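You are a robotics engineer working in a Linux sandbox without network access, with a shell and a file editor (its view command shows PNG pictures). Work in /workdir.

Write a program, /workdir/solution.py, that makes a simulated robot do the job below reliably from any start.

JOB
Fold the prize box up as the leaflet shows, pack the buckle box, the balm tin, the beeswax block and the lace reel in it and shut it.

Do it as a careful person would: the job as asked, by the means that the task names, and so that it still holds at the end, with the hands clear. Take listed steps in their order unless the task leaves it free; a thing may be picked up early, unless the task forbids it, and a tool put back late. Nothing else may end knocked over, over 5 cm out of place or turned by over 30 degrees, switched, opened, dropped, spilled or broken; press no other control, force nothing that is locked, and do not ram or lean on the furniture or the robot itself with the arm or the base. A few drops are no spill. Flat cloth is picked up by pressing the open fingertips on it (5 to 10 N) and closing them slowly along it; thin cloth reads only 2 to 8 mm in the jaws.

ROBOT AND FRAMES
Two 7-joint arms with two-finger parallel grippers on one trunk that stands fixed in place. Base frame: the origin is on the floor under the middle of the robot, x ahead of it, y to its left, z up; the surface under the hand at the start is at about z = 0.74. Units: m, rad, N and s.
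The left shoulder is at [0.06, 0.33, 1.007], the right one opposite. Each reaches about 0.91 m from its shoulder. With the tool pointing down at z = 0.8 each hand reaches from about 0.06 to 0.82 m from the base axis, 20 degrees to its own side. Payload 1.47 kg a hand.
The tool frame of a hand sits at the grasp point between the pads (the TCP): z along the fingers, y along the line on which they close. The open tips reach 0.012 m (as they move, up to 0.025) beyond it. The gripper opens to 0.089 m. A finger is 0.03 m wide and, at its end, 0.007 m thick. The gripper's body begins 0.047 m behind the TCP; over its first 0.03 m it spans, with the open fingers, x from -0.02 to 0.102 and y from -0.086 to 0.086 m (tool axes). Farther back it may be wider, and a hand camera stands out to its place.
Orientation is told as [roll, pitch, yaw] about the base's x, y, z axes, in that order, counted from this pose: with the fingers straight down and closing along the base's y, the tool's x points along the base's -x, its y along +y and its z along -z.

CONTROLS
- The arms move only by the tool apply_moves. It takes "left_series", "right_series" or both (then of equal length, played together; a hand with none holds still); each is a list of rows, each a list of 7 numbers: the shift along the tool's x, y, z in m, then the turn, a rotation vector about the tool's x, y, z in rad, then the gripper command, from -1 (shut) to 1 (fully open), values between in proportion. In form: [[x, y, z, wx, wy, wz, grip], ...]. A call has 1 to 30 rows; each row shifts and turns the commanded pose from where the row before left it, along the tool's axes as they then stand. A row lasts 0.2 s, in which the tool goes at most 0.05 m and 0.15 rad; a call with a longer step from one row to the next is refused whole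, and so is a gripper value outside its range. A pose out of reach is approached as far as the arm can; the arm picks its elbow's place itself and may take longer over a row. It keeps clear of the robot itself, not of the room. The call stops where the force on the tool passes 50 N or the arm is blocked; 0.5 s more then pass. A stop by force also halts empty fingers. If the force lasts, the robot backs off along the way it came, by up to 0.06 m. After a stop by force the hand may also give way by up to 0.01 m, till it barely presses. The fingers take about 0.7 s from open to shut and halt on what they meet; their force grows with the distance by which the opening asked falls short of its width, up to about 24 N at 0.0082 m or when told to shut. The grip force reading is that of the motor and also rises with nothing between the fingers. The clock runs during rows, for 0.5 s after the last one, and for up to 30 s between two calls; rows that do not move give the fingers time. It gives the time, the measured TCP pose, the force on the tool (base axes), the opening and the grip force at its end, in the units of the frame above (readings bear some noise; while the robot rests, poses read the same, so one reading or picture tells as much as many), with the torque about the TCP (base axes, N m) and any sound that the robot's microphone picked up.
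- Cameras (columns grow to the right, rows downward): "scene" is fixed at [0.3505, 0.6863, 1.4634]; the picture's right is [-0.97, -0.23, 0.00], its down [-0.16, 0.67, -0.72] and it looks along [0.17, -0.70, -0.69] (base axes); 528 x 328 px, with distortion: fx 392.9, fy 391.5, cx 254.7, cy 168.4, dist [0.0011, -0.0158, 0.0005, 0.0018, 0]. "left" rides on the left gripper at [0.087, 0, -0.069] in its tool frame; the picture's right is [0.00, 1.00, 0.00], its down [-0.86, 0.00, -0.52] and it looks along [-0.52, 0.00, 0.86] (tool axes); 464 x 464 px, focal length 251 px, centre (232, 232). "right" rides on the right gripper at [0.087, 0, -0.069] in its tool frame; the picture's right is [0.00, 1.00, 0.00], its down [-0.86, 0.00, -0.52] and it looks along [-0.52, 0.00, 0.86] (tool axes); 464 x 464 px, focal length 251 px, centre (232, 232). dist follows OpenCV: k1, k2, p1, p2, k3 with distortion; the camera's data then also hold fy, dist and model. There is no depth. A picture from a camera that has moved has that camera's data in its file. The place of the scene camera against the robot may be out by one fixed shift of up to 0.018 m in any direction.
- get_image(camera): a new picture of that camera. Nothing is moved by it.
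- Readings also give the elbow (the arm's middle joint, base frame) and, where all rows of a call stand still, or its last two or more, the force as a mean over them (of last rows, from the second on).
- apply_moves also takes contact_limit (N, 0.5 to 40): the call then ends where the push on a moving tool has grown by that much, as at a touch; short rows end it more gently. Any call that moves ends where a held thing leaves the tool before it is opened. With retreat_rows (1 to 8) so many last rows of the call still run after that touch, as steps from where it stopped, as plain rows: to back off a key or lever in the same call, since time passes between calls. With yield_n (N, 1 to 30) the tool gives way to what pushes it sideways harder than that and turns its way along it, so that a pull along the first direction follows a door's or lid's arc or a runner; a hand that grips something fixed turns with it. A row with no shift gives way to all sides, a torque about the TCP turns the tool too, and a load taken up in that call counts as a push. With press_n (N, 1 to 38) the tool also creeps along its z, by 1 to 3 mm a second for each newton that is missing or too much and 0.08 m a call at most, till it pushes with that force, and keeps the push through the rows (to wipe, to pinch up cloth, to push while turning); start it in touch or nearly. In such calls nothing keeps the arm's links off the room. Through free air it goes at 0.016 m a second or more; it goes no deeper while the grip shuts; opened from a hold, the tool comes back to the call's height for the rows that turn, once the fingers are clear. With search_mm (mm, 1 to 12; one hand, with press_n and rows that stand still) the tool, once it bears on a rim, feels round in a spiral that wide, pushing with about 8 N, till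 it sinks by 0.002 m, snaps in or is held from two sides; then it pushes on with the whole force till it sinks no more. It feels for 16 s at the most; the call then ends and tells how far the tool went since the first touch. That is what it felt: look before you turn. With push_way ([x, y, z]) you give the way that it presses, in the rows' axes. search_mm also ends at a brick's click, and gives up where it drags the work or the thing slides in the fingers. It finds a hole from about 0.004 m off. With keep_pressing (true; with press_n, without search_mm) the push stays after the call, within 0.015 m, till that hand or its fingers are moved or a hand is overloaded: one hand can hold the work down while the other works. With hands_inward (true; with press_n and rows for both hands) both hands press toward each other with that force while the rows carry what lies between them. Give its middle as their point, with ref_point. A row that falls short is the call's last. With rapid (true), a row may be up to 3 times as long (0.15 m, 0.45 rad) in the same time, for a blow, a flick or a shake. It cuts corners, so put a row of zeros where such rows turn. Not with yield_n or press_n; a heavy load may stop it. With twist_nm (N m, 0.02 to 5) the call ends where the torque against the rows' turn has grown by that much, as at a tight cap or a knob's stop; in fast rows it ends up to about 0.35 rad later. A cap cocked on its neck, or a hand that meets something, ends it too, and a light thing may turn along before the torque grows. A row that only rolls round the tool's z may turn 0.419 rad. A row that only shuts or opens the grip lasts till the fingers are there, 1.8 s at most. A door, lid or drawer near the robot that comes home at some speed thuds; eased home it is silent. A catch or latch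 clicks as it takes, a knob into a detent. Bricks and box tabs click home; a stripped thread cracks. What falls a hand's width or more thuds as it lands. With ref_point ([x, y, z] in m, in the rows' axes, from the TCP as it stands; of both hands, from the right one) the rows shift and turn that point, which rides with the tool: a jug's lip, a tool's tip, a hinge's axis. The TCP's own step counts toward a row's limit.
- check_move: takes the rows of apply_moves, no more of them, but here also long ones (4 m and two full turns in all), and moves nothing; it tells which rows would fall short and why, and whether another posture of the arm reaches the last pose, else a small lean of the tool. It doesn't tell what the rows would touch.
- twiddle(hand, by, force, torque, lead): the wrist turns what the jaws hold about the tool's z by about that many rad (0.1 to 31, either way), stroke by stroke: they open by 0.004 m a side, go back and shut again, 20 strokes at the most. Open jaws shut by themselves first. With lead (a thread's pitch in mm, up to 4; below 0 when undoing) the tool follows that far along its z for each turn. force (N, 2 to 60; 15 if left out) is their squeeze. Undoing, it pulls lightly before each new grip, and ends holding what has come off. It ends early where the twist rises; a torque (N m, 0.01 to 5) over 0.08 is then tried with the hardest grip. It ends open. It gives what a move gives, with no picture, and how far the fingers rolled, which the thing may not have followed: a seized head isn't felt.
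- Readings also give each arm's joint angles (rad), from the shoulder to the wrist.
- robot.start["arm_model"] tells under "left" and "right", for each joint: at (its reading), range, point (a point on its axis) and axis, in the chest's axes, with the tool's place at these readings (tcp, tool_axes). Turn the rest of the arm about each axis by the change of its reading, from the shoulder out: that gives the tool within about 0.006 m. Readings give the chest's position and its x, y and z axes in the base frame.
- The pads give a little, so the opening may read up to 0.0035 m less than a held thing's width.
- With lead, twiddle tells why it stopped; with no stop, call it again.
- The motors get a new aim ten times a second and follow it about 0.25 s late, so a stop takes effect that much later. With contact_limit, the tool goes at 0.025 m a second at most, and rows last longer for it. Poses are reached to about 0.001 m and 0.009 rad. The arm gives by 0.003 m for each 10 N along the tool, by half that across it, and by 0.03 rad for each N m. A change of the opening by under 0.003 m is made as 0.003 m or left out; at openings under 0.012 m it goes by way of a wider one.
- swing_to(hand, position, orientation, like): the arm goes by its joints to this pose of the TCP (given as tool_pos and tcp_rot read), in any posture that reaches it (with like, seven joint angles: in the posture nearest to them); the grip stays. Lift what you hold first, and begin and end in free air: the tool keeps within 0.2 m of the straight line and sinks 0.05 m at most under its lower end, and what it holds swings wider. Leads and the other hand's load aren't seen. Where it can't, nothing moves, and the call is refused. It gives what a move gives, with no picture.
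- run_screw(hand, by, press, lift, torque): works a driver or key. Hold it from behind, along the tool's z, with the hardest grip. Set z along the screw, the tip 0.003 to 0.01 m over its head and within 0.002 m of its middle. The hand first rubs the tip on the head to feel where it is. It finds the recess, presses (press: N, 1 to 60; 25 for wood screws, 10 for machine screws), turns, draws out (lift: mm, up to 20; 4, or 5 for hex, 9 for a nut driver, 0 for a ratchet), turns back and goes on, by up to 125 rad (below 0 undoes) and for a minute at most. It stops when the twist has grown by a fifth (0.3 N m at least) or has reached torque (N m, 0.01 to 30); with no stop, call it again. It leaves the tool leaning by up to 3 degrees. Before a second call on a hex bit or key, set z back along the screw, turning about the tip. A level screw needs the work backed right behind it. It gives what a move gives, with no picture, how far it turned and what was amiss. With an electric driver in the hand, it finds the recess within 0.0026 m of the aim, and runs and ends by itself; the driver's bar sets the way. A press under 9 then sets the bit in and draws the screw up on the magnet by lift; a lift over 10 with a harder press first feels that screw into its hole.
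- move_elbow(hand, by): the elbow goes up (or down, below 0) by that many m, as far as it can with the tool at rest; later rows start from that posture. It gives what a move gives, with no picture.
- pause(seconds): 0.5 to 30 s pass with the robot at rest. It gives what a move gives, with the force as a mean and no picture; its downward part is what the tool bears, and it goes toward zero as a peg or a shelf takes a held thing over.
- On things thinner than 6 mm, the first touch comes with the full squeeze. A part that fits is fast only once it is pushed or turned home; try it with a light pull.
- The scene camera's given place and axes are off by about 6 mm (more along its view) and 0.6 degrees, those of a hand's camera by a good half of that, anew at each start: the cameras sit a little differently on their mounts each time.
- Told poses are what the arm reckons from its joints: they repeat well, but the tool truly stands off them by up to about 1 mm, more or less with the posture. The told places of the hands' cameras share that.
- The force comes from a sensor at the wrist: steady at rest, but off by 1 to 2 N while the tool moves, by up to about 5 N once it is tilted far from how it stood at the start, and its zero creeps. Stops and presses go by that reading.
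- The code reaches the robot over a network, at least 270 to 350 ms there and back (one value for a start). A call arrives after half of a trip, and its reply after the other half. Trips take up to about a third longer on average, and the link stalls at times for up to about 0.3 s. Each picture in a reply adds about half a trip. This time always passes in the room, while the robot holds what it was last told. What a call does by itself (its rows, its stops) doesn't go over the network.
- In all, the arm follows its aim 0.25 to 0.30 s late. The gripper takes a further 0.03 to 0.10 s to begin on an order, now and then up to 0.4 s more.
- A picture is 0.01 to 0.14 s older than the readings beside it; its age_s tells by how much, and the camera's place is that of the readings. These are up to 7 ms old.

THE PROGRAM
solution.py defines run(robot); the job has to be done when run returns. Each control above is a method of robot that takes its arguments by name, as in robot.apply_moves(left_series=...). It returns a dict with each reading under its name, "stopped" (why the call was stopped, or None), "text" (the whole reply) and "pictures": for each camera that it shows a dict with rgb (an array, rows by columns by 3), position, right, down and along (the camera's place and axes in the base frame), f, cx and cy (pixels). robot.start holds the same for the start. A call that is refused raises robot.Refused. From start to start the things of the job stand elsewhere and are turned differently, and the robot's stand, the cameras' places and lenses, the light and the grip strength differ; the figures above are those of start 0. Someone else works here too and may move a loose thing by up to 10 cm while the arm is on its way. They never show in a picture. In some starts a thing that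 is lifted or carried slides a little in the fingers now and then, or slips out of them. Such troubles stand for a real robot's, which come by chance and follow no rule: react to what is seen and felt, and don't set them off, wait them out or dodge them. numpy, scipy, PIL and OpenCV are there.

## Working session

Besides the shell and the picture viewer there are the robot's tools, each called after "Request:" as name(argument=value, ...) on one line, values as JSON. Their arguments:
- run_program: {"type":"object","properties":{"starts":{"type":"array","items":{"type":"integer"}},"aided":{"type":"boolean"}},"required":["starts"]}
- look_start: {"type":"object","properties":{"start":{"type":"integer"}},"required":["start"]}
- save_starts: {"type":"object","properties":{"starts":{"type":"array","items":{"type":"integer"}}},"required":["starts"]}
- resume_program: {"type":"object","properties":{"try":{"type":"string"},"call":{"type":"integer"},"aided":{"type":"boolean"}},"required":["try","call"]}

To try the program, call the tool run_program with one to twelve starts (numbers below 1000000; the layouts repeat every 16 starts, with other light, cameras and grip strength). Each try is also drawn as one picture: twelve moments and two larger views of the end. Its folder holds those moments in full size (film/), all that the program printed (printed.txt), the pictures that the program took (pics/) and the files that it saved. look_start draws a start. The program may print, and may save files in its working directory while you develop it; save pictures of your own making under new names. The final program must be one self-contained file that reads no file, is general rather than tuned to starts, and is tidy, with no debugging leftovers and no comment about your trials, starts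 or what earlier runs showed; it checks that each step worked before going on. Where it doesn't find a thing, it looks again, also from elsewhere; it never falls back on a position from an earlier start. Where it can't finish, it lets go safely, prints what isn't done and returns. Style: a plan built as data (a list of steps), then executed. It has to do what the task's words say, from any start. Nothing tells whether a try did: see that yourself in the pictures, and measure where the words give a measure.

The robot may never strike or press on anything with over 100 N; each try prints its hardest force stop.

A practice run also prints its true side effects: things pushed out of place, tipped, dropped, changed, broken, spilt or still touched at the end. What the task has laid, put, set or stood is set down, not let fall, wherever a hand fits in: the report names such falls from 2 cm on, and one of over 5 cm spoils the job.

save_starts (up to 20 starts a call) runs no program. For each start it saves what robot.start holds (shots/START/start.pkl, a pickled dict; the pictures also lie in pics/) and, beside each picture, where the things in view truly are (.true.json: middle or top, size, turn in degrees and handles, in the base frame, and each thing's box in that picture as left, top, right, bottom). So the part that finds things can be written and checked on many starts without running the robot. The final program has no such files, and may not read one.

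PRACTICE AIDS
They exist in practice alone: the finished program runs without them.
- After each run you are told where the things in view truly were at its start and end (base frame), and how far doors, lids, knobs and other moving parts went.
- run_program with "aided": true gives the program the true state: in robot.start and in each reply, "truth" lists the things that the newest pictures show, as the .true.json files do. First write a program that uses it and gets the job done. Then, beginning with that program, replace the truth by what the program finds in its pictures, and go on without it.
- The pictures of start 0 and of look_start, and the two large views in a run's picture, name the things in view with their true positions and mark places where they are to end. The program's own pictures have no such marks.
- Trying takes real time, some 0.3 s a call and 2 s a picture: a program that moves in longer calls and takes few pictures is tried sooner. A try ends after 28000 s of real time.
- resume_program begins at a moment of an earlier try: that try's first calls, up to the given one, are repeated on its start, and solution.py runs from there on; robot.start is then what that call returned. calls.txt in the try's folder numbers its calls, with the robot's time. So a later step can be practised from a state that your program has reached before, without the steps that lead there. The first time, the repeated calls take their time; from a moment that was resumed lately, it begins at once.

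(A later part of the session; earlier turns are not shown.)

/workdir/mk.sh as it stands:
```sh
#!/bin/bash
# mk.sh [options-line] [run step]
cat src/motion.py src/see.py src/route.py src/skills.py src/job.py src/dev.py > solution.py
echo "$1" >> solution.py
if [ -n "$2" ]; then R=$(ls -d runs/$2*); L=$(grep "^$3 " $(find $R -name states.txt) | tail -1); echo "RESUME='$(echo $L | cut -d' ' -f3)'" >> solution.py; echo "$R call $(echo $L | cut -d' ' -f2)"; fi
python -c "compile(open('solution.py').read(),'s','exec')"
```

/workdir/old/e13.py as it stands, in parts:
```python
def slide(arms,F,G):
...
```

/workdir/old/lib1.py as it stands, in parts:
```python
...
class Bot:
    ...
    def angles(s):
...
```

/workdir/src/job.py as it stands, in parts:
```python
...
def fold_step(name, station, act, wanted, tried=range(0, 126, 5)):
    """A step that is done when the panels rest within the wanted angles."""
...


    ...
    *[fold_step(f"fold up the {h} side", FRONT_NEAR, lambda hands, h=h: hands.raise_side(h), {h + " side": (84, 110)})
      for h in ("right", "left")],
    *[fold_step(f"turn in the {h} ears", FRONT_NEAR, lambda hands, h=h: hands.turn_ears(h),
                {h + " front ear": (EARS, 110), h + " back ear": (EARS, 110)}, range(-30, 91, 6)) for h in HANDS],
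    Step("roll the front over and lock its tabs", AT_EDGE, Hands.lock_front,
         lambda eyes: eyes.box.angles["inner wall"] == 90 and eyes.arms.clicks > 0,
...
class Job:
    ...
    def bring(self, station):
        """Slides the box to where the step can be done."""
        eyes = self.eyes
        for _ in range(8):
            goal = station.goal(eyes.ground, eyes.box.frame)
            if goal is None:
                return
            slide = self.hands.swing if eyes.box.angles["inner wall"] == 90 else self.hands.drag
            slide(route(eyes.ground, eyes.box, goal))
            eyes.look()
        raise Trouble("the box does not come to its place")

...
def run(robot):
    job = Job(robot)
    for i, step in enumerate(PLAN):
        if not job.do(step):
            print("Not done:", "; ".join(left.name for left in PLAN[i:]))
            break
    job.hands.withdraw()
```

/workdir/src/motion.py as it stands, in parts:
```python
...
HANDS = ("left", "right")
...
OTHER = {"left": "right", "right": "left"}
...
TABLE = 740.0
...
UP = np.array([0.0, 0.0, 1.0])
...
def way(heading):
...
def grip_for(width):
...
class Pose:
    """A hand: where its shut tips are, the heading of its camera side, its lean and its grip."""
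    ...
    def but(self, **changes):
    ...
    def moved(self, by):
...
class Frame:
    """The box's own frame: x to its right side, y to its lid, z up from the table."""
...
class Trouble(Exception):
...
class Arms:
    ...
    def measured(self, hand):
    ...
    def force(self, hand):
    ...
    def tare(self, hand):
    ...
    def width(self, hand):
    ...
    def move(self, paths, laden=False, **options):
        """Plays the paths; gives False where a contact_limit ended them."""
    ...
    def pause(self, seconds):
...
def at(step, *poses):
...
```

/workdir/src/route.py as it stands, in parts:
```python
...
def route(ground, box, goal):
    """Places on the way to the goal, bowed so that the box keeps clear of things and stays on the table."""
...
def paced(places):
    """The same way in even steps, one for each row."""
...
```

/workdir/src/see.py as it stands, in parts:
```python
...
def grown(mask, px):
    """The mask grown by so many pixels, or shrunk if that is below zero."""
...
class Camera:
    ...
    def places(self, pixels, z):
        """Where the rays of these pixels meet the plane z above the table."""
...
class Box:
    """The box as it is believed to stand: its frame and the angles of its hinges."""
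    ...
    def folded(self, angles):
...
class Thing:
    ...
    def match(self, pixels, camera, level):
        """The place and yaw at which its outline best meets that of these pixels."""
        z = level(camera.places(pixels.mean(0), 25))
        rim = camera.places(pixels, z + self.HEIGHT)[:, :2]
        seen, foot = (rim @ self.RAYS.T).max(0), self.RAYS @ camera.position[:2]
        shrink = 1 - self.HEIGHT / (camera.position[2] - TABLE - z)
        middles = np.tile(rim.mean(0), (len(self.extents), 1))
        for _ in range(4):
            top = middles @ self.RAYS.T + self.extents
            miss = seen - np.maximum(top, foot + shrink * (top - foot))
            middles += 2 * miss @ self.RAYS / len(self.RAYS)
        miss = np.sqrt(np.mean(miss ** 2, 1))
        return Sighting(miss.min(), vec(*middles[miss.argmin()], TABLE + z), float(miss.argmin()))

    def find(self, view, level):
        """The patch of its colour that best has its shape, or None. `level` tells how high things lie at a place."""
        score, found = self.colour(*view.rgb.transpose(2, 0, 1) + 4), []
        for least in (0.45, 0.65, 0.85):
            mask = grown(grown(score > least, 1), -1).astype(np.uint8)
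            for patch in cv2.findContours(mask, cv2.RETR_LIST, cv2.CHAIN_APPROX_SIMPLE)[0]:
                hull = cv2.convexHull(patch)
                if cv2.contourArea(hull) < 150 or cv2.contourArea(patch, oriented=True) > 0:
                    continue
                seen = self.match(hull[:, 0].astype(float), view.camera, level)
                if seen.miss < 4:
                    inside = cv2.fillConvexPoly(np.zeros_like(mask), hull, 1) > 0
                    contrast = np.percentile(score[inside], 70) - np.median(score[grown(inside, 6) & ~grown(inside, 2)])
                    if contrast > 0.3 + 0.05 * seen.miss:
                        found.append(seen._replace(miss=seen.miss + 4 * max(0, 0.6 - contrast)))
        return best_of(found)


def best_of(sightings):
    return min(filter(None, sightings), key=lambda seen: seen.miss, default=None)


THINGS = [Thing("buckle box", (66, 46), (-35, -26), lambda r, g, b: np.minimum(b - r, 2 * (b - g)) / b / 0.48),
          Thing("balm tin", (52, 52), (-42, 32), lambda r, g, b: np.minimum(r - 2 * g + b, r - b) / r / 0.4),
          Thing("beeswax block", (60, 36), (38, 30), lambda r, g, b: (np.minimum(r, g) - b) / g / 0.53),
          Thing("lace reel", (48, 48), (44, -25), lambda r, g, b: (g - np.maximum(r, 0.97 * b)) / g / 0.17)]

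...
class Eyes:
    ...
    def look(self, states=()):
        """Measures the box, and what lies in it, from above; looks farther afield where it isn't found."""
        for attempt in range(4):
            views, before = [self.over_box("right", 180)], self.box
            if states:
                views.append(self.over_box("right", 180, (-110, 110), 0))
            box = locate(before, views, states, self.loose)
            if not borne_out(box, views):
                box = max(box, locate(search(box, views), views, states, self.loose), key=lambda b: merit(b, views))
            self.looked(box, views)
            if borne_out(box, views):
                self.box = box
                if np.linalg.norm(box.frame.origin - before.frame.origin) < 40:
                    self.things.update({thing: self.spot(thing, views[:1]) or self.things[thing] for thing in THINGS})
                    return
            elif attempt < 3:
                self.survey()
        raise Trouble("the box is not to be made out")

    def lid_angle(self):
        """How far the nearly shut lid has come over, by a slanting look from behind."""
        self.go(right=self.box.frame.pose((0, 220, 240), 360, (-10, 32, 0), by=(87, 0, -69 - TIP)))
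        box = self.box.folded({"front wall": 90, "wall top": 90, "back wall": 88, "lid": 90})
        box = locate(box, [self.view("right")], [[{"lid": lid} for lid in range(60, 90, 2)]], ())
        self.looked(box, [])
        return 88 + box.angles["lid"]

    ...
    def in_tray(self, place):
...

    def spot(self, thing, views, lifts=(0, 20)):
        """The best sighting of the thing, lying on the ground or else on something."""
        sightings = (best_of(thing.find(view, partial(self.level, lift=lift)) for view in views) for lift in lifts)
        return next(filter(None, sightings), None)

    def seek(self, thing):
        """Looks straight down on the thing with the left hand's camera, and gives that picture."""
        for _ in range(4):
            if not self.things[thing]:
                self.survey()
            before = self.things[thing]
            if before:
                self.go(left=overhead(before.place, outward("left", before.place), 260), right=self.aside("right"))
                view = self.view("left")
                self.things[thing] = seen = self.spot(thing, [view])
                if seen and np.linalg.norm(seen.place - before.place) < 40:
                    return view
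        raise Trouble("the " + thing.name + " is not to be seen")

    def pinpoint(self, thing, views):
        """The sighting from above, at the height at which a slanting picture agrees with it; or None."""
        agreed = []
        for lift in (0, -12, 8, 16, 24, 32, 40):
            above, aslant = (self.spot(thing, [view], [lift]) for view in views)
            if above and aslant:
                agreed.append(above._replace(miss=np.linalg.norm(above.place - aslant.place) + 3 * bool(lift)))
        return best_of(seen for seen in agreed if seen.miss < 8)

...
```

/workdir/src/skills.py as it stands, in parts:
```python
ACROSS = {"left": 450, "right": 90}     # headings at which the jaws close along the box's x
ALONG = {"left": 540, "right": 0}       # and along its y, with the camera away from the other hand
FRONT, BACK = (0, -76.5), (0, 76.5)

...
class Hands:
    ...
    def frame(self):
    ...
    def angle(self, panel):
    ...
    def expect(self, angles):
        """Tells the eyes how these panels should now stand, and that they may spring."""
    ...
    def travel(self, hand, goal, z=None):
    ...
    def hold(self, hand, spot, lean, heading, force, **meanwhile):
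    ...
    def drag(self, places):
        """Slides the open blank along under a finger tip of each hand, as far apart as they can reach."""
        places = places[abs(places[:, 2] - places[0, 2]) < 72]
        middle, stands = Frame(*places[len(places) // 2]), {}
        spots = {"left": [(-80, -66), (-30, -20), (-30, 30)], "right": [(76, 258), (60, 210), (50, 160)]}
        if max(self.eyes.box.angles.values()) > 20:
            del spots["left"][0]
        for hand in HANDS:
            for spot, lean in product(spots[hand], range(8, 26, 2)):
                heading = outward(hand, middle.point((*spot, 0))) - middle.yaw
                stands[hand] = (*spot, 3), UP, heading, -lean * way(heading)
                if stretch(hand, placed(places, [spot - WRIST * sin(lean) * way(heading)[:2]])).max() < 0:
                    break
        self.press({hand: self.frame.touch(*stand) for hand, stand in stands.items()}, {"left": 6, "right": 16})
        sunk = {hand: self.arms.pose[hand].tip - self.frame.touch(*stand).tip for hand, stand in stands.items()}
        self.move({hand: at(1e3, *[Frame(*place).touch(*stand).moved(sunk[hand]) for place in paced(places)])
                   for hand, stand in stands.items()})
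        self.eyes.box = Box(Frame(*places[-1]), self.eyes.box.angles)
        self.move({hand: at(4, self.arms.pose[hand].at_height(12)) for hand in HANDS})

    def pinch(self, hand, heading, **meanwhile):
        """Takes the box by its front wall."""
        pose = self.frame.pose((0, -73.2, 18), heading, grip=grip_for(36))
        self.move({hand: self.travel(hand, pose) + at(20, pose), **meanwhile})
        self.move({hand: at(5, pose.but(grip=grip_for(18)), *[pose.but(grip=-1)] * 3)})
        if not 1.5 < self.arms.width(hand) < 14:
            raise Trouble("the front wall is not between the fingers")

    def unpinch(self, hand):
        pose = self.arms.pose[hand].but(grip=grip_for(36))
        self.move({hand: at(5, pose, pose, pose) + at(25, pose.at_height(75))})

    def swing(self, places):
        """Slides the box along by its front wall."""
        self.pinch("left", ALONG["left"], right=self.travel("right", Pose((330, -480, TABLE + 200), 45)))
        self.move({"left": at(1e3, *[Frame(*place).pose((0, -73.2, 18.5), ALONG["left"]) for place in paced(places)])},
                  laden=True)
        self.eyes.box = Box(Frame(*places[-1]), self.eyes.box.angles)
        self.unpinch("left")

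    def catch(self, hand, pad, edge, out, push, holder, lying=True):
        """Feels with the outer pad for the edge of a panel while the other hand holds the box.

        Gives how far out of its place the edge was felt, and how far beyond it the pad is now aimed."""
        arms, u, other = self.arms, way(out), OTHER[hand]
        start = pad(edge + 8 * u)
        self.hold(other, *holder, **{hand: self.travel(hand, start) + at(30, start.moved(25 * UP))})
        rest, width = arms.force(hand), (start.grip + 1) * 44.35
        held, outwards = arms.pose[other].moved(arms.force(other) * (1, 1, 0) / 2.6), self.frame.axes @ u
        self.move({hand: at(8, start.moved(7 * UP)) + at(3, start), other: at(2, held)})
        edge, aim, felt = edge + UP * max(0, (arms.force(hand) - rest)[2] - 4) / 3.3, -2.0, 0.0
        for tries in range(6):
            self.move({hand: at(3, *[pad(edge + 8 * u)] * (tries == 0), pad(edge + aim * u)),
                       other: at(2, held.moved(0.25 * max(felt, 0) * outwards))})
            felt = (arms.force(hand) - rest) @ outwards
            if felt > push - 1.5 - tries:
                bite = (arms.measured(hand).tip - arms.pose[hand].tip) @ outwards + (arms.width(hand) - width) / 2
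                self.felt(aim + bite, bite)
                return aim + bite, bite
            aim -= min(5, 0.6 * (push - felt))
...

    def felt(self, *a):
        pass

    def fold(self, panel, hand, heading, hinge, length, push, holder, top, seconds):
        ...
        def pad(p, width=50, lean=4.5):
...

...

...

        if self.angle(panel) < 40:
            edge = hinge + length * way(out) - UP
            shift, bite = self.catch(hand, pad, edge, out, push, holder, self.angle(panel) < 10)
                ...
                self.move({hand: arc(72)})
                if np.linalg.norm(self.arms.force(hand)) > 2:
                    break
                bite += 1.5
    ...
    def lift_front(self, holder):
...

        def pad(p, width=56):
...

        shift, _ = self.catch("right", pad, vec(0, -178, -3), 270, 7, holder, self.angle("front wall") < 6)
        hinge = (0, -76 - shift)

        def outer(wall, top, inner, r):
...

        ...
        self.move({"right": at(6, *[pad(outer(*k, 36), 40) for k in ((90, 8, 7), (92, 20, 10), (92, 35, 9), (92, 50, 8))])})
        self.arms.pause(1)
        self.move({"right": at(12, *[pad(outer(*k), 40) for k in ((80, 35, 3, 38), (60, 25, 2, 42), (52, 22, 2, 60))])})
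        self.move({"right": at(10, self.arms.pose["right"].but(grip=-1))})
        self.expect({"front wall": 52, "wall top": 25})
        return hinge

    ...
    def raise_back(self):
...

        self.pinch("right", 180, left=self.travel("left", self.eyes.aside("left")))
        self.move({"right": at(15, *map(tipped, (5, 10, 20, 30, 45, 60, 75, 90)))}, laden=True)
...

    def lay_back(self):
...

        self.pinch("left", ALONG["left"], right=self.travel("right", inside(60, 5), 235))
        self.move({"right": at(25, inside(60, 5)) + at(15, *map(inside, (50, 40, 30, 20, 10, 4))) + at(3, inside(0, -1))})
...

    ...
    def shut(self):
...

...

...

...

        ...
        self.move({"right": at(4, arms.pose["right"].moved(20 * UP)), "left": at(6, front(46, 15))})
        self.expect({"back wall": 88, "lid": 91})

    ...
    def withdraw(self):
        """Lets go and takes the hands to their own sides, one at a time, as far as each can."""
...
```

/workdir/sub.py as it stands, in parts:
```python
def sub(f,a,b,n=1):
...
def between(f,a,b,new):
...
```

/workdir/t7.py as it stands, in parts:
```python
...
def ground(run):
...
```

```bash
cd /workdir; R=runs/057_start28; M=$(find $R -name moves.txt); sed -n '/^\[9\]/,/^\[10\]/p' $M | cut -c1-190 | head -100
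```

```text
[9] fold up the flap (call 303) q30,-18,1,136,1,62,32 q18,-3,5,115,0,68,-68
304 pinch t=772.2 L(0,-73,18) e1 w36 R(302,-45,201) e1 box(-2,1) 0/0 
305 pinch t=774.1 L(0,-73,18) e0 w10 box(-1,1) 0/0 
306 swing t=779.6 L(-82,17,18) e1 w10 box(-8,21) -90/0 
307 unpinch t=782.0 L(0,-73,74) e1 w36 box(-2,1) 0/0 BW=8 
308 go t=784.8 L(0,-310,200) e0 R(63,60,219) e1 box(-2,1) 0/0 
  look 309 t=785 [ 396. -169. -180.] s=0.99/1262 err(-0.4,-0.0,0.0)
310 press t=790.4 L(1,196,10) e1 R(-0,292,24) e0 w50 box(0,1) -0/4 
311 press t=792.0 L(-0,197,3) e4 lF(3,-3,6) box(0,1) -0/8 
312 press t=793.3 L(-0,197,2) e10 lF(4,-6,12) box(-1,2) -0/8 
313 press t=794.5 L(-1,198,2) e15 lF(5,-9,18) box(-1,2) -0/8 
314 press t=795.8 L(-1,199,2) e21 lF(7,-12,24) box(-1,2) -0/8 
315 press t=796.9 L(-2,200,2) e25 lF(8,-13,28) box(-1,2) -0/8 
316 press t=798.0 L(-2,200,2) e28 lF(8,-13,30) box(-1,2) -0/8 
317 catch t=800.1 L(-2,200,2) e30 lF(1,1,25) R(-0,292,1) e2 w50 rF(1,-1,4) box(-1,2) -0/8 
318 catch t=802.0 L(-2,200,2) e29 lF(2,-2,25) R(-1,286,1) e5 w50 rF(-1,9,2) box(-1,2) -0/8 
319 catch t=803.2 L(-2,200,2) e29 lF(3,-9,27) R(-1,286,1) e9 w50 rF(-0,18,0) box(-1,2) -0/8 
    felt 2.3 9.0
320 fold t=808.7 lF(4,-10,27) R(-1,285,1) e8 w49 rF(1,16,2) box(-1,2) -0/8 FL=16 
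321 fold t=812.5 lF(2,-4,27) R(0,259,41) e1 w51 rF(-1,1,-2) box(-1,2) -0/8 FL=71 
322 fold t=819.3 lF(3,-8,27) R(-1,286,1) e5 w50 rF(1,10,3) box(-1,2) -0/8 FL=34 
323 fold t=820.7 lF(5,-11,27) R(-1,284,1) e8 w48 rF(1,18,1) box(-1,2) -0/8 
324 fold t=824.3 lF(2,-5,27) R(-0,259,41) e0 w51 rF(-1,1,-1) box(-1,2) -0/8 FL=71 
325 fold t=831.3 lF(4,-8,27) R(-1,285,1) e6 w50 rF(1,11,3) box(-1,2) -0/8 FL=36 
326 fold t=832.5 lF(5,-11,27) R(-1,283,1) e9 w48 rF(1,19,1) box(-1,2) -0/8 
327 fold t=836.2 lF(2,-5,27) R(-0,259,41) e0 w51 rF(-1,1,-1) box(-1,2) -0/8 FL=71 
328 let_go t=841.3 L(-1,161,81) e1 lF(1,0,-1) R(-0,274,88) e0 w50 rF(-0,-1,1) box(-1,1) -0/0 FL=38 
329 withdraw t=844.6 L(0,-310,200) e0 rF(0,-1,1) box(-1,1) -0/0 
330 withdraw t=846.3 R(-1,311,200) e1 w50 box(-1,1) -0/0 
331 withdraw t=847.6 L(-0,-310,200) e0 box(-1,1) -0/0 
332 go t=850.1 L(-0,-310,200) e0 R(65,60,220) e1 box(-1,1) -0/0 
334 go t=853.3 L(0,-310,200) e0 R(-23,110,237) e0 box(-1,1) -0/0 
  look 335 t=853 [ 397. -170. -180.] s=0.98/2620 err(0.1,0.5,0.1) FL=40/38
336 press t=859.2 L(2,196,11) e2 R(0,292,129) e1 box(-0,1) -0/4 
337 press t=860.7 L(1,197,3) e4 lF(2,-1,4) box(-0,1) -0/8 
338 press t=862.0 L(1,198,2) e10 lF(4,-5,10) box(-0,2) -0/8 
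339 press t=863.3 L(1,198,2) e16 lF(5,-8,17) box(-1,2) -0/8 
340 press t=864.6 L(0,199,2) e22 lF(6,-9,22) box(-1,2) -0/8 
341 press t=865.9 L(-0,200,2) e27 lF(7,-11,27) box(-1,3) -0/8 
342 press t=866.9 L(-1,200,2) e29 lF(9,-15,32) box(-1,3) -0/8 
343 crease t=869.2 lF(9,-15,32) R(1,314,5) e8 rF(4,11,3) box(-1,3) -0/8 FL=8 
344 crease t=872.7 lF(7,-12,30) R(-2,255,38) e15 rF(6,-12,34) box(-1,3) -0/8 FL=114 
345 crease t=875.6 lF(7,-11,30) rF(6,-13,34) box(-1,3) -0/8 FL=116 
    felt 129.0 117.9
346 crease t=876.9 lF(7,-11,30) R(-2,252,36) e15 rF(5,-15,34) box(-1,3) -0/8 FL=119 
347 crease t=879.7 lF(7,-11,30) rF(4,-16,33) box(-1,3) -0/8 
    felt 133.0 122.1
348 crease t=881.0 lF(7,-11,30) R(-3,249,35) e14 rF(4,-18,32) box(-1,3) -0/8 FL=124 
349 crease t=883.9 lF(7,-10,29) rF(4,-18,32) box(-1,3) -0/8 
    felt 135.0 125.3
350 crease t=886.7 lF(6,-10,29) rF(4,-18,31) box(-1,3) -0/8 
351 crease t=890.8 lF(7,-12,30) R(0,302,75) e0 box(-1,3) -0/8 FL=49 
352 go t=895.4 L(1,-310,200) e1 R(63,61,219) e1 box(-1,2) -0/0 
354 go t=898.6 L(0,-310,200) e1 R(-24,110,236) e1 box(-1,2) -0/0 
  look 355 t=899 [ 398. -172. -180.] s=0.98/2630 err(0.2,-0.3,-0.0) FL=45/49
356 press t=904.5 L(2,196,10) e2 R(0,292,129) e1 box(-0,0) 0/5 
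357 press t=906.0 L(2,196,3) e4 lF(2,-2,5) box(-0,1) 0/9 
358 press t=907.2 L(1,197,2) e10 lF(4,-5,11) box(-0,2) 0/9 
359 press t=908.5 L(0,198,2) e15 lF(5,-7,17) box(-0,2) 0/9 
360 press t=909.8 L(-0,199,2) e21 lF(7,-11,23) box(-0,2) 0/9 
361 press t=911.1 L(-0,200,2) e26 lF(8,-13,28) box(-0,2) 0/9 
362 press t=912.2 L(-0,200,2) e28 lF(8,-13,31) box(-0,2) 0/9 
363 crease t=914.5 lF(8,-14,31) R(0,317,8) e11 rF(4,13,8) box(-0,2) 0/9 FL=27 
364 crease t=918.0 lF(8,-14,31) R(-0,259,23) e1 rF(0,3,0) box(-0,2) 0/9 FL=130 
365 crease t=920.9 lF(8,-13,30) rF(-0,3,0) box(-0,2) 0/9 
    felt 129.0 123.4
366 crease t=922.0 lF(8,-13,30) R(-0,259,23) e1 rF(-0,3,0) box(-0,2) 0/9 
367 crease t=924.8 lF(8,-13,30) rF(-0,3,0) box(-0,2) 0/9 
    felt 130.1 123.3
368 crease t=925.9 lF(8,-13,30) R(0,258,24) e1 rF(-0,3,0) box(-0,2) 0/9 
369 crease t=928.8 lF(8,-13,30) rF(-0,2,1) box(-0,2) 0/9 
    felt 131.3 124.8
370 crease t=931.7 lF(8,-12,30) rF(-0,2,1) box(-0,2) 0/9 
371 crease t=935.7 lF(7,-12,30) R(-0,302,75) e1 box(-0,2) 0/9 FL=77 
372 go t=940.4 L(-0,-310,200) e0 R(63,61,219) e1 box(-0,1) 0/0 BW=10 
373 unwind t=942.3 L(0,-310,200) e0 box(-0,1) 0/0 
375 go t=944.9 L(0,-310,200) e0 R(-23,111,237) e1 box(-0,1) 0/0 
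  look 376 t=945 [ 398. -173. -180.] s=0.99/2588 err(-0.3,-0.3,0.1) FL=76/77
[10] raise the lid (call 376) q29,-15,1,133,1,62,29 q-32,-26,34,132,15,71,-6
```

```bash
cd /workdir; R=runs/057_start22; M=$(find $R -name moves.txt); sed -n '/^\[15\]/,$p' $M | cut -c1-190 | head -30;  R=runs/057_start28; M=$(find $R -name moves.txt); sed -n '/^\[15\]/,$p' $M | cut -c1-190 | head -30
```

```text
[15] shut the lid (call 525) q34,-13,1,132,0,62,125 q-11,-53,14,158,18,63,-27
526 shut t=1272.9 L(2,-92,34) e2 R(-0,259,76) e1 box(-2,1) 1/0 
527 shut t=1279.8 R(-0,25,118) e1 rF(1,0,1) box(-2,1) 1/0 BW=90 LID=39 
528 shut t=1281.6 R(0,17,87) e1 rF(-0,1,1) box(-2,1) 1/0 LID=59 
529 shut t=1285.1 L(0,-89,107) e0 box(-1,0) 1/0 RBE=90 LBE=90 
530 shut t=1287.2 L(0,-85,90) e1 R(1,17,87) e1 box(-1,0) 1/0 FL=80 
531 shut t=1288.9 L(-0,-75,80) e0 lF(0,-1,1) R(-0,16,85) e0 box(-1,0) 1/0 LID=63 FL=98 
532 shut t=1290.6 L(-0,-76,68) e1 lF(0,-2,0) R(-1,12,78) e2 rF(0,1,3) box(-2,1) 1/0 LID=67 FL=103 
533 shut t=1292.9 L(0,-79,60) e1 lF(0,-2,0) R(-1,4,69) e2 rF(0,3,3) box(-1,0) 1/0 LID=75 FL=101 
534 shut t=1296.2 L(1,-92,39) e1 box(-1,0) -0/0 FL=97 
535 shut t=1299.4 R(-1,-5,53) e1 rF(0,-0,1) box(-1,0) -0/0 LID=89 FL=91 
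536 shut t=1306.2 box(-1,0) -0/0 
537 shut t=1308.1 L(-0,-107,40) e0 R(-0,-5,72) e1 box(-1,0) -0/0 BW=87 
538 go t=1310.6 L(-101,-293,200) e0 R(64,60,219) e0 box(-1,0) -0/0 RS=89 
540 go t=1313.2 L(-101,-293,200) e0 R(-24,110,236) e1 box(-1,0) -0/0 
  look 541 t=1313 [ 382. -199. -161.] s=0.73/2615 err(1.2,-11.1,-0.1) LBE=97/89 BW=85/87 LID=92/89 FL=77/90
542 go t=1321.0 R(-71,167,147) e1 box(-1,11) 0/0 
543 unwind t=1322.1 R(-70,167,148) e0 box(-1,11) 0/0 
  look 544 t=1322 [ 386. -208. -161.] s=0.00/0 err(0.2,-1.3,0.2) LBE=97/89 BW=88/87 LID=88/89 FL=77/90
545 let_go t=1324.5 L(-100,-282,200) e0 R(-70,167,148) e0 box(-1,11) 0/0 
546 withdraw t=1325.8 L(-100,-293,200) e0 box(-1,11) 0/0 
547 withdraw t=1330.3 R(101,294,199) e1 q-135,46,120,134,-39,77,-85 box(-1,11) 0/0 
548 unwind t=1333.9 R(100,293,201) e0 box(-1,11) 0/0 
549 withdraw t=1335.2 L(-100,-293,200) e0 box(-1,11) 0/0 
[15] shut the lid (call 436) q39,-15,-9,133,-3,62,122 q-11,-56,27,156,23,65,-0
437 shut t=1093.9 L(0,-92,34) e1 lF(1,-1,-0) R(0,259,76) e1 box(0,1) 0/0 
438 shut t=1100.8 R(1,25,118) e1 rF(-0,-0,2) box(0,1) 0/0 BW=90 LID=40 
439 shut t=1102.5 lF(1,-0,-1) R(0,17,87) e1 box(0,1) 0/0 LID=60 
440 shut t=1106.0 L(0,-89,107) e0 rF(0,-1,2) box(0,1) 0/0 RBE=90 LBE=90 
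441 shut t=1108.0 L(0,-85,90) e1 R(0,17,88) e2 box(0,1) 0/0 
442 shut t=1109.7 L(1,-75,80) e1 lF(1,-1,0) R(0,16,84) e1 box(0,1) 0/0 LID=64 FL=97 
443 shut t=1111.5 L(1,-75,68) e1 lF(1,-2,-1) R(-0,12,78) e2 rF(-1,2,3) box(0,1) 0/0 LID=68 FL=103 
444 shut t=1113.8 L(1,-78,60) e1 lF(1,-3,-1) R(-0,5,69) e2 rF(1,2,4) box(0,1) 0/0 LID=76 
445 shut t=1117.1 L(-0,-92,39) e1 rF(-0,-1,2) box(0,1) 0/0 FL=97 
446 shut t=1120.2 R(0,-5,52) e0 rF(0,-1,2) box(0,1) 0/0 LID=90 FL=90 
447 shut t=1127.0 lF(1,0,-1) rF(-0,-1,2) box(0,1) 0/0 
448 shut t=1128.9 L(-0,-107,40) e0 R(-0,-5,72) e0 box(0,1) 0/0 BW=87 
449 go t=1132.0 L(-3,-309,200) e1 R(64,60,219) e1 box(0,1) 0/0 
451 go t=1134.5 L(-3,-309,200) e1 R(-23,110,236) e0 box(0,1) 0/0 
  look 452 t=1134 [ 399. -174. -179.] s=0.80/2564 err(0.4,1.4,-0.4) RBE=83/89 LBE=81/89 BW=85/87 LID=86/90 FL=76/89
453 go t=1143.4 R(-70,167,147) e0 box(-0,-1) 0/0 
454 unwind t=1144.5 R(-70,167,147) e0 box(-0,-1) 0/0 
  look 455 t=1144 [ 399. -175. -180.] s=0.00/0 err(-0.1,1.6,-0.6) RBE=83/89 LBE=81/89 BW=88/87 FL=76/89
456 let_go t=1146.8 L(-4,-312,200) e0 R(-70,167,147) e0 box(-0,-1) 0/0 
457 withdraw t=1148.1 L(-3,-310,199) e1 box(-0,-1) 0/0 
458 withdraw t=1152.2 R(3,309,200) e1 box(-0,-1) 0/0 
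459 unwind t=1154.9 R(4,311,200) e0 rF(0,2,-0) box(-0,-1) 0/0 
460 withdraw t=1156.2 L(-3,-309,199) e1 rF(0,1,-1) box(-0,-1) 0/0 
```

```bash
cd /workdir; cat sub.py; cp -r src old/src_057; python - <<'E'
from sub import *
S='src/skills.py'; J='src/job.py'; V='src/see.py'; R='src/route.py'
sub(S,'''        if max(self.eyes.box.angles.values()) > 20:
            del spots["left"][0]
''','')
between(S,'    def pinch(self','    def unpinch(self','''    def pinch(self, hand, spot, heading, **meanwhile):
        """Takes the box by the standing wall at that spot."""
        pose = self.frame.pose((*spot, 18), heading, grip=grip_for(36))
        self.move({hand: self.travel(hand, pose) + at(20, pose), **meanwhile})
        self.move({hand: at(5, pose.but(grip=grip_for(18)), *[pose.but(grip=-1)] * 3)})
        if self.arms.width(hand) > 14 or self.arms.width(hand) < 0.5:
            raise Trouble("the wall is not between the fingers")

''')
between(S,'    def swing(self','    def catch(self','''    def slide(self, places):
        """Slides the box along by its front wall or its left side, or drags it while neither of them stands."""
        if self.angle("inner wall") == 90:
            spot, heading = GRIP, ALONG["left"]
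        elif self.angle("left side") > 70:
            spot, heading = (-91.5, 0), ACROSS["left"]
        else:
            return self.drag(places)
        self.pinch("left", spot, heading, right=self.travel("right", Pose((330, -480, TABLE + 200), 45)))
        self.move({"left": at(1e3, *[Frame(*place).pose((*spot, 18.5), heading) for place in paced(places)])}, laden=True)
        self.eyes.box = Box(Frame(*places[-1]), self.eyes.box.angles)
        self.unpinch("left")

''')
sub(S,'FRONT, BACK = (0, -76.5), (0, 76.5)','FRONT, BACK = (0, -76.5), (0, 76.5)     # hinges of the base\nGRIP = (0, -73.2)                       # middle of the rolled front')
sub(S,'self.pinch("right", 180,','self.pinch("right", GRIP, 180,')
sub(S,'self.pinch("left", ALONG["left"], right=self.travel("right", inside','self.pinch("left", GRIP, ALONG["left"], right=self.travel("right", inside')
between(S,'    def catch(self','    def felt(self','''    def catch(self, hand, pad, edge, out, push, holder, lying):
        """Feels with the outer pad for the edge of a panel while the other hand holds the box.

        Gives how far out of its place the edge was felt, and how far beyond it the pad is now aimed."""
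        arms, u, other = self.arms, way(out), OTHER[hand]
        start = pad(edge + 8 * u)
        self.hold(other, *holder, **{hand: self.travel(hand, start) + at(30, start.moved(25 * UP))})
        arms.tare(hand)
        held, outwards = arms.pose[other].moved(arms.force(other) * (1, 1, 0) / 2.6), self.frame.axes @ u
        self.move({hand: at(8, start.moved(7 * UP)) + at(3, start), other: at(2, held)})
        edge, aim, felt = edge + UP * max(0, arms.force(hand)[2] - 4) / 3.3, -2.0, 0.0
        for tries in range(6 if lying else 2):
            self.move({hand: at(3, *[pad(edge + 8 * u)] * (tries == 0), pad(edge + aim * u)),
                       other: at(2, held.moved(0.25 * max(felt, 0) * outwards))})
            felt = arms.force(hand) @ outwards
            if felt > push - 1.5 - 0.5 * tries:
                bite = (arms.measured(hand).tip - arms.pose[hand].tip) @ outwards + (arms.width(hand) - 44.35 * (start.grip + 1)) / 2
                self.felt(aim + bite, bite)
                return aim + bite, bite
            aim -= np.clip(0.6 * (push - felt), 1, 5)
        if lying:
            raise Trouble("no edge was felt")
        return 0.0, 5.0

''')
sub(S,'if self.angle(panel) < 40:\n            edge','if self.angle(panel) < 58:\n            edge')
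sub(S,'if np.linalg.norm(self.arms.force(hand)) > 2:\n                    break','if np.linalg.norm(self.arms.force(hand)) > 1.6:\n                    break')
sub(S,'270, 7, holder','270, 9, holder')
sub(S,'''        self.arms.pause(1)
        self.move({"right": at(12, *[pad(outer(*k), 40)''','''        self.arms.pause(1)
        if np.linalg.norm(self.arms.force("right")) < 2:
            raise Trouble("the front slips off the finger")
        self.move({"right": at(12, *[pad(outer(*k), 40)''')
sub(S,'''        self.expect({"back wall": 88, "lid": 91})''','''        self.eyes.box = self.eyes.box.folded({"front wall": 90, "wall top": 90})
        self.expect({"back wall": 88, "lid": 91})''')
sub(V,'self.box.folded({"front wall": 90, "wall top": 90, "back wall": 88, "lid": 90})','self.box.folded({"back wall": 88, "lid": 90})')
sub(J,'''      for h in ("right", "left")],
    *[fold_step(f"turn in''','''      for h in HANDS],
    *[fold_step(f"turn in''')
sub(J,'''            slide = self.hands.swing if eyes.box.angles["inner wall"] == 90 else self.hands.drag
            slide(route(eyes.ground, eyes.box, goal))''','''            self.hands.slide(route(eyes.ground, eyes.box, goal))''')
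sub(J,'''            break
    job.hands.withdraw()''','''            return''')
sub(V,'miss = np.sqrt(np.mean(miss ** 2, 1))','miss = np.hypot(miss.std(1), (miss.mean(1) + 2) / 2)       # round corners make things look a little small')
between(V,'                if seen.miss < 4:','\n\ndef best_of','''                if seen.miss < 4:
                    inside = cv2.fillConvexPoly(np.zeros_like(mask), hull, 1) > 0
                    colour = np.percentile(score[inside], 70)
                    contrast = colour - np.median(score[grown(inside, 6) & ~grown(inside, 2)])
                    found.append(seen._replace(miss=seen.miss + 8 * max(0, 0.85 - colour) + 8 * max(0, 0.55 - contrast)))
        return best_of(seen for seen in found if seen.miss < 4)
''')
sub(V,'/ g / 0.17)','/ g / 0.22)')
between(V,'    def spot(self','    def seek(self','''    def spot(self, thing, views, lift=0):
        """The best sighting of the thing in these pictures, if it lies that high over the ground."""
        return best_of(thing.find(view, partial(self.level, lift=lift)) for view in views)

''')
sub(V,'self.spot(thing, [view], [lift])','self.spot(thing, [view], lift)')
sub(V,'''                    self.things.update({thing: self.spot(thing, views[:1]) or self.things[thing] for thing in THINGS})
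''','''                    seen = {thing: self.spot(thing, views[:1]) for thing in THINGS}
                    self.things.update({thing: now for thing, now in seen.items() if now and self.in_tray(now.place)})
''')
sub(V,'''            before = self.things[thing]
            if before:
''','''            before, self.things[thing] = self.things[thing], None
            if before:
''')
E
python t10.py 052 054 057 2>&1 | cut -c1-150
```

```text
def sub(f,a,b,n=1):
    f='src/'+f+'.py'; s=open(f).read(); assert s.count(a)>=1,(f,a); assert n==0 or s.count(a)==n,(f,a,s.count(a)); open(f,'w').write(s.replace(a,b))
def between(f,a,b,new):
    f='src/'+f+'.py'; s=open(f).read(); i=s.index(a); j=s.index(b,i) if b else len(s); open(f,'w').write(s[:i]+new+s[j:])
runs/052_start18 36
  2 ['survey', 'do']  buck 2.0/3 balm 3.7/5 lace 0.4/1
  7 ['survey', 'do']  buck 1.7/5 balm 1.7/5 bees 2.4/2 lace 0.3/4
runs/052_start19 40
  2 ['survey', 'do']  buck 3.9/4 lace 1.2/6
  6 ['survey', 'do']  buck 1.3/4 balm 1.7/6 bees 2.0/3 lace 0.4/4
runs/052_start22 20
  2 ['survey', 'do']  buck 1.9/4 balm 3.0/5 lace 3.6/5
  3 ['survey', 'do']  bees 3.9/3
  5 ['survey', 'do']  buck 1.2/2 balm 1.2/2 lace 1.2/2
  6 ['survey', 'do']  lace 0.6/2
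  46 ['over_box', 'calibrate']  FALSE beeswax block 4.2 [380.1  92.7 760. ]
runs/052_start25 120
  3 ['survey', 'do']  buck 3.2/5
  7 ['survey', 'do']  buck 3.0/6 bees 3.3/5 lace 0.6/5
  257 ['over_box', 'look']  FALSE beeswax block 3.8 [ 532.  -483.8  760. ]
  314 ['over_box', 'look']  FALSE beeswax block 4.0 [ 535.9 -447.2  760. ]
  397 ['survey', 'seek']  bees 3.2/3 lace 0.9/0
  398 ['survey', 'seek']  buck 3.5/4
  403 ['survey', 'seek']  bees 3.7/3 lace 0.6/1
  404 ['survey', 'seek']  buck 3.7/4
  409 ['survey', 'seek']  bees 3.7/3 lace 1.0/1
  410 ['survey', 'seek']  buck 3.5/4
  415 ['survey', 'seek']  bees 3.7/3 lace 0.6/1
  416 ['survey', 'seek']  buck 3.7/4
  427 ['survey', 'seek']  bees 3.4/3 lace 0.7/1
  428 ['survey', 'seek']  buck 3.4/4
  433 ['survey', 'seek']  bees 3.5/3 lace 0.6/1
  434 ['survey', 'seek']  buck 3.5/4
  439 ['survey', 'seek']  bees 3.4/3 lace 0.6/1
  440 ['survey', 'seek']  buck 3.7/4
  445 ['survey', 'seek']  bees 3.7/3 lace 0.5/1
  446 ['survey', 'seek']  buck 3.4/4
  458 ['survey', 'seek']  bees 3.4/3 lace 0.9/0
  459 ['survey', 'seek']  buck 3.6/4
  464 ['survey', 'seek']  bees 3.6/3 lace 0.6/0
  465 ['survey', 'seek']  buck 3.7/4
  470 ['survey', 'seek']  bees 3.6/3 lace 0.5/1
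  471 ['survey', 'seek']  buck 3.6/4
  476 ['survey', 'seek']  bees 3.3/3 lace 1.0/1
  477 ['survey', 'seek']  buck 3.6/4
  488 ['survey', 'seek']  bees 3.6/2 lace 0.5/1
  489 ['survey', 'seek']  buck 3.5/4
  494 ['survey', 'seek']  bees 3.5/3 lace 0.5/1
  495 ['survey', 'seek']  buck 3.6/4
  500 ['survey', 'seek']  bees 3.3/3 lace 0.6/1
  501 ['survey', 'seek']  buck 3.6/4
  506 ['survey', 'seek']  bees 3.3/3 lace 1.4/1
  507 ['survey', 'seek']  buck 3.6/4
  519 ['survey', 'seek']  bees 3.5/4 lace 0.9/0
  520 ['survey', 'seek']  buck 3.6/4
  525 ['survey', 'seek']  bees 3.2/3 lace 1.2/1
  526 ['survey', 'seek']  buck 3.5/4
  531 ['survey', 'seek']  bees 3.4/3 lace 1.3/1
  532 ['survey', 'seek']  buck 3.5/4
  537 ['survey', 'seek']  bees 3.4/3 lace 0.6/0
  538 ['survey', 'seek']  buck 3.6/4
runs/054_start22 25
  2 ['survey', 'do']  buck 1.6/4 balm 3.0/5
  3 ['survey', 'do']  bees 3.9/3 lace 3.1/1
  6 ['survey', 'do']  buck 1.1/1 lace 1.1/1
  7 ['survey', 'do']  lace 0.4/3
runs/054_start25 64
  3 ['survey', 'do']  buck 3.2/5
  7 ['survey', 'do']  buck 2.9/5 balm 3.3/9 bees 3.4/5 lace 0.5/6
  48 ['over_box', 'calibrate']  FALSE beeswax block 4.1 [ 550.5 -450.   760. ]
  74 ['over_box', 'look']  FALSE beeswax block 4.3 [ 548.9 -455.   760. ]
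runs/054_start28 21
  2 ['survey', 'do']  buck 1.2/3
  3 ['survey', 'do']  buck 1.7/4
  6 ['survey', 'do']  buck 0.7/2 balm 2.6/4 bees 3.3/1 lace 0.5/1
runs/057_start22 73
  2 ['survey', 'do']  buck 1.6/4 balm 3.0/5 lace 3.3/4
  3 ['survey', 'do']  lace 2.5/2
  6 ['survey', 'do']  buck 1.0/1 lace 1.1/1
  7 ['survey', 'do']  lace 0.5/3
  496 ['survey', 'seek']  buck 3.4/2 balm 0.9/2 bees 3.9/2 lace 3.5/0
  500 ['survey', 'seek']  lace 0.6/2
runs/057_start25 46
  3 ['survey', 'do']  buck 3.2/5
  7 ['survey', 'do']  buck 2.8/5 balm 3.3/9 bees 3.4/6 lace 0.7/6
  8 ['survey', 'do']  FALSE beeswax block 3.2 [1050.4  -51.4  740. ]
  61 ['over_box', 'look']  FALSE beeswax block 4.0 [ 495.2 -454.6  760. ]
runs/057_start28 56
  2 ['survey', 'do']  buck 1.2/3
  3 ['survey', 'do']  buck 1.7/4
  6 ['survey', 'do']  buck 0.6/2 balm 2.6/4 bees 3.4/2 lace 0.5/1Traceback (most recent call last):
  File "<stdin>", line 3, in <module>
  File "/workdir/sub.py", line 2, in sub
    f='src/'+f+'.py'; s=open(f).read(); assert s.count(a)>=1,(f,a); assert n==0 or s.count(a)==n,(f,a,s.count(a)); open(f,'w').write(s.replace(a,b))
                        ~~~~^^^
FileNotFoundError: [Errno 2] No such file or directory: 'src/src/skills.py.py'
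```

```bash
cd /workdir; cat > ed.py <<'E'
from sub import *
S='skills'; J='job'; V='see'; R='route'
sub(S,'''        if max(self.eyes.box.angles.values()) > 20:
            del spots["left"][0]
''','')
between(S,'    def pinch(self','    def unpinch(self','''    def pinch(self, hand, spot, heading, **meanwhile):
        """Takes the box by the standing wall at that spot."""
        pose = self.frame.pose((*spot, 18), heading, grip=grip_for(36))
        self.move({hand: self.travel(hand, pose) + at(20, pose), **meanwhile})
        self.move({hand: at(5, pose.but(grip=grip_for(18)), *[pose.but(grip=-1)] * 3)})
        if not 0.5 < self.arms.width(hand) < 14:
            raise Trouble("the wall is not between the fingers")

''')
between(S,'    def swing(self','    def catch(self','''    def slide(self, places):
        """Slides the box along by its front wall or its left side, or drags it while neither of them stands."""
        if self.angle("inner wall") == 90:
            spot, heading = GRIP, ALONG["left"]
        elif self.angle("left side") > 70:
            spot, heading = (-91.5, 0), ACROSS["left"]
        else:
            return self.drag(places)
        self.pinch("left", spot, heading, right=self.travel("right", Pose((330, -480, TABLE + 200), 45)))
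        self.move({"left": at(1e3, *[Frame(*place).pose((*spot, 18.5), heading) for place in paced(places)])}, laden=True)
        self.eyes.box = Box(Frame(*places[-1]), self.eyes.box.angles)
        self.unpinch("left")

''')
sub(S,'FRONT, BACK = (0, -76.5), (0, 76.5)','FRONT, BACK = (0, -76.5), (0, 76.5)     # hinges of the base\nGRIP = (0, -73.2)                       # middle of the rolled front')
sub(S,'self.pinch("right", 180,','self.pinch("right", GRIP, 180,')
sub(S,'self.pinch("left", ALONG["left"], right=self.travel("right", inside','self.pinch("left", GRIP, ALONG["left"], right=self.travel("right", inside')
between(S,'    def catch(self','    def felt(self','''    def catch(self, hand, pad, edge, out, push, holder, lying):
        """Feels with the outer pad for the edge of a panel while the other hand holds the box.

        Gives how far out of its place the edge was felt, and how far beyond it the pad is now aimed."""
        arms, u, other = self.arms, way(out), OTHER[hand]
        start = pad(edge + 8 * u)
        self.hold(other, *holder, **{hand: self.travel(hand, start) + at(30, start.moved(25 * UP))})
        arms.tare(hand)
        width = (start.grip + 1) * 44.35
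        held, outwards = arms.pose[other].moved(arms.force(other) * (1, 1, 0) / 2.6), self.frame.axes @ u
        self.move({hand: at(8, start.moved(7 * UP)) + at(3, start), other: at(2, held)})
        edge, aim, felt = edge + UP * max(0, arms.force(hand)[2] - 4) / 3.3, -2.0, 0.0
        for tries in range(6 if lying else 2):
            self.move({hand: at(3, *[pad(edge + 8 * u)] * (tries == 0), pad(edge + aim * u)),
                       other: at(2, held.moved(0.25 * max(felt, 0) * outwards))})
            felt = arms.force(hand) @ outwards
            if felt > push * (0.9 - 0.05 * tries):
                bite = (arms.measured(hand).tip - arms.pose[hand].tip) @ outwards + (arms.width(hand) - width) / 2
                self.felt(aim + bite, bite)
                return aim + bite, bite
            aim -= np.clip(0.6 * (push - felt), 1, 5)
        if lying:
            raise Trouble("no edge was felt")
        return 0.0, 5.0

''')
sub(S,'if self.angle(panel) < 40:\n            edge','if self.angle(panel) < 58:\n            edge')
sub(S,'if np.linalg.norm(self.arms.force(hand)) > 2:\n                    break','if np.linalg.norm(self.arms.force(hand)) > 1.6:\n                    break')
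sub(S,'270, 7, holder','270, 9, holder')
sub(S,'''        self.arms.pause(1)
        self.move({"right": at(12, *[pad(outer(*k), 40)''','''        self.arms.pause(1)
        if np.linalg.norm(self.arms.force("right")) < 2:
            raise Trouble("the front slips off the finger")
        self.move({"right": at(12, *[pad(outer(*k), 40)''')
sub(S,'''        self.expect({"back wall": 88, "lid": 91})''','''        self.eyes.box = self.eyes.box.folded({"front wall": 90, "wall top": 90})
        self.expect({"back wall": 88, "lid": 91})''')
sub(V,'self.box.folded({"front wall": 90, "wall top": 90, "back wall": 88, "lid": 90})','self.box.folded({"back wall": 88, "lid": 90})')
sub(J,'''      for h in ("right", "left")],
    *[fold_step(f"turn in''','''      for h in HANDS],
    *[fold_step(f"turn in''')
sub(J,'''            slide = self.hands.swing if eyes.box.angles["inner wall"] == 90 else self.hands.drag
            slide(route(eyes.ground, eyes.box, goal))''','''            self.hands.slide(route(eyes.ground, eyes.box, goal))''')
sub(J,'''            break
    job.hands.withdraw()''','''            return''')
sub(V,'miss = np.sqrt(np.mean(miss ** 2, 1))','miss = np.hypot(miss.std(1), (miss.mean(1) + 2) / 2)       # round corners make things look a little small')
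between(V,'                if seen.miss < 4:','\n\ndef best_of','''                if seen.miss < 4:
                    inside = cv2.fillConvexPoly(np.zeros_like(mask), hull, 1) > 0
                    colour = np.percentile(score[inside], 70)
                    contrast = colour - np.median(score[grown(inside, 6) & ~grown(inside, 2)])
                    found.append(seen._replace(miss=seen.miss + 8 * max(0, 0.85 - colour) + 8 * max(0, 0.55 - contrast)))
        return best_of(seen for seen in found if seen.miss < 4)
''')
sub(V,'/ g / 0.17)','/ g / 0.22)')
between(V,'    def spot(self','    def seek(self','''    def spot(self, thing, views, lift=0):
        """The best sighting of the thing in these pictures, if it lies that high over the ground."""
        return best_of(thing.find(view, partial(self.level, lift=lift)) for view in views)

''')
sub(V,'self.spot(thing, [view], [lift])','self.spot(thing, [view], lift)')
sub(V,'''                    self.things.update({thing: self.spot(thing, views[:1]) or self.things[thing] for thing in THINGS})
''','''                    seen = {thing: self.spot(thing, views[:1]) for thing in THINGS}
                    self.things.update({thing: now for thing, now in seen.items() if now and self.in_tray(now.place)})
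''')
sub(V,'''            before = self.things[thing]
            if before:
''','''            before, self.things[thing] = self.things[thing], None
            if before:
''')
E
python ed.py && python t10.py 052_start1 052_start22 054 057 2>&1 | cut -c1-150;  python t10.py 052_start25 | grep -c FALSE
```

```text
runs/052_start18 36
  2 ['survey', 'do']  buck 0.9/3 balm 1.7/5 bees 3.8/6 lace 0.7/2
  3 ['survey', 'do']  balm 2.5/2 bees 3.4/2
  7 ['survey', 'do']  buck 0.9/5 balm 0.7/5 bees 0.8/2 lace 0.5/4
runs/052_start19 40
  2 ['survey', 'do']  buck 1.6/4 lace 2.7/10
  3 ['survey', 'do']  buck 2.2/9 balm 3.8/9
  6 ['survey', 'do']  buck 0.5/4 balm 1.0/5 bees 0.8/3 lace 0.2/4
  7 ['survey', 'do']  buck 3.7/13
runs/052_start22 20
  2 ['survey', 'do']  buck 1.1/4 balm 1.3/5 bees 1.6/4 lace 2.8/5
  3 ['survey', 'do']  buck 1.9/5 balm 2.4/4 bees 1.6/3 lace 3.2/2
  5 ['survey', 'do']  buck 0.6/2 balm 0.4/2 bees 3.3/3 lace 0.7/2
  6 ['survey', 'do']  lace 0.6/2
runs/054_start22 25
  2 ['survey', 'do']  buck 1.1/4 balm 1.3/5 bees 1.6/4 lace 3.3/6
  3 ['survey', 'do']  buck 1.9/6 balm 2.4/4 bees 1.5/3 lace 3.2/2
  6 ['survey', 'do']  buck 0.5/1 lace 0.5/1
  7 ['survey', 'do']  lace 0.8/3
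runs/054_start25 64
  3 ['survey', 'do']  buck 1.2/5
  7 ['survey', 'do']  buck 0.9/5 balm 2.0/9 bees 1.3/5 lace 1.7/7
runs/054_start28 21
  2 ['survey', 'do']  buck 0.8/3 balm 2.3/8 lace 2.9/5
  3 ['survey', 'do']  buck 0.7/4 balm 3.3/3 bees 2.7/4
  6 ['survey', 'do']  buck 0.5/2 balm 1.2/4 bees 1.1/1 lace 0.3/1
  7 ['survey', 'do']  balm 2.7/1
runs/057_start22 73
  2 ['survey', 'do']  buck 0.9/4 balm 1.4/5 bees 1.6/4 lace 3.0/6
  3 ['survey', 'do']  buck 1.8/6 balm 2.3/4 bees 1.6/3 lace 3.1/2
  6 ['survey', 'do']  buck 0.4/1 lace 0.4/1
  7 ['survey', 'do']  lace 0.7/3
  495 ['survey', 'seek']  bees 2.2/4
  496 ['survey', 'seek']  buck 1.1/2 balm 1.4/2 bees 1.4/2 lace 2.6/1
  500 ['survey', 'seek']  lace 0.6/2
runs/057_start25 46
  3 ['survey', 'do']  buck 1.2/5
  7 ['survey', 'do']  buck 0.9/5 balm 1.8/9 bees 1.3/6 lace 1.9/8
runs/057_start28 56
  2 ['survey', 'do']  buck 0.8/3 balm 2.3/8 lace 2.9/5
  3 ['survey', 'do']  buck 0.7/4 balm 3.2/3 bees 2.7/4
  6 ['survey', 'do']  buck 0.6/2 balm 1.4/4 bees 1.3/2 lace 0.4/1
  7 ['survey', 'do']  balm 2.8/2
0
```

```bash
cd /workdir; bash mk.sh ""; ls -la --time-style=full-iso runs/057_start2*/film.png runs/057_start2*/solution.py
```

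```text
-rw-r--r-- 1 agent agent 1688582 1970-01-01 00:00:00.000000000 +0000 runs/057_start22/film.png
-rw-r--r-- 1 agent agent   79951 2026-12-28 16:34:33.157678756 +0000 runs/057_start22/solution.py
-rw-r--r-- 1 agent agent 1602340 1970-01-01 00:00:00.000000000 +0000 runs/057_start25/film.png
-rw-r--r-- 1 agent agent   79951 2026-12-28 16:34:33.432650878 +0000 runs/057_start25/solution.py
-rw-r--r-- 1 agent agent 1567217 1970-01-01 00:00:00.000000000 +0000 runs/057_start28/film.png
-rw-r--r-- 1 agent agent   79951 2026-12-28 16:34:33.329422565 +0000 runs/057_start28/solution.py
```

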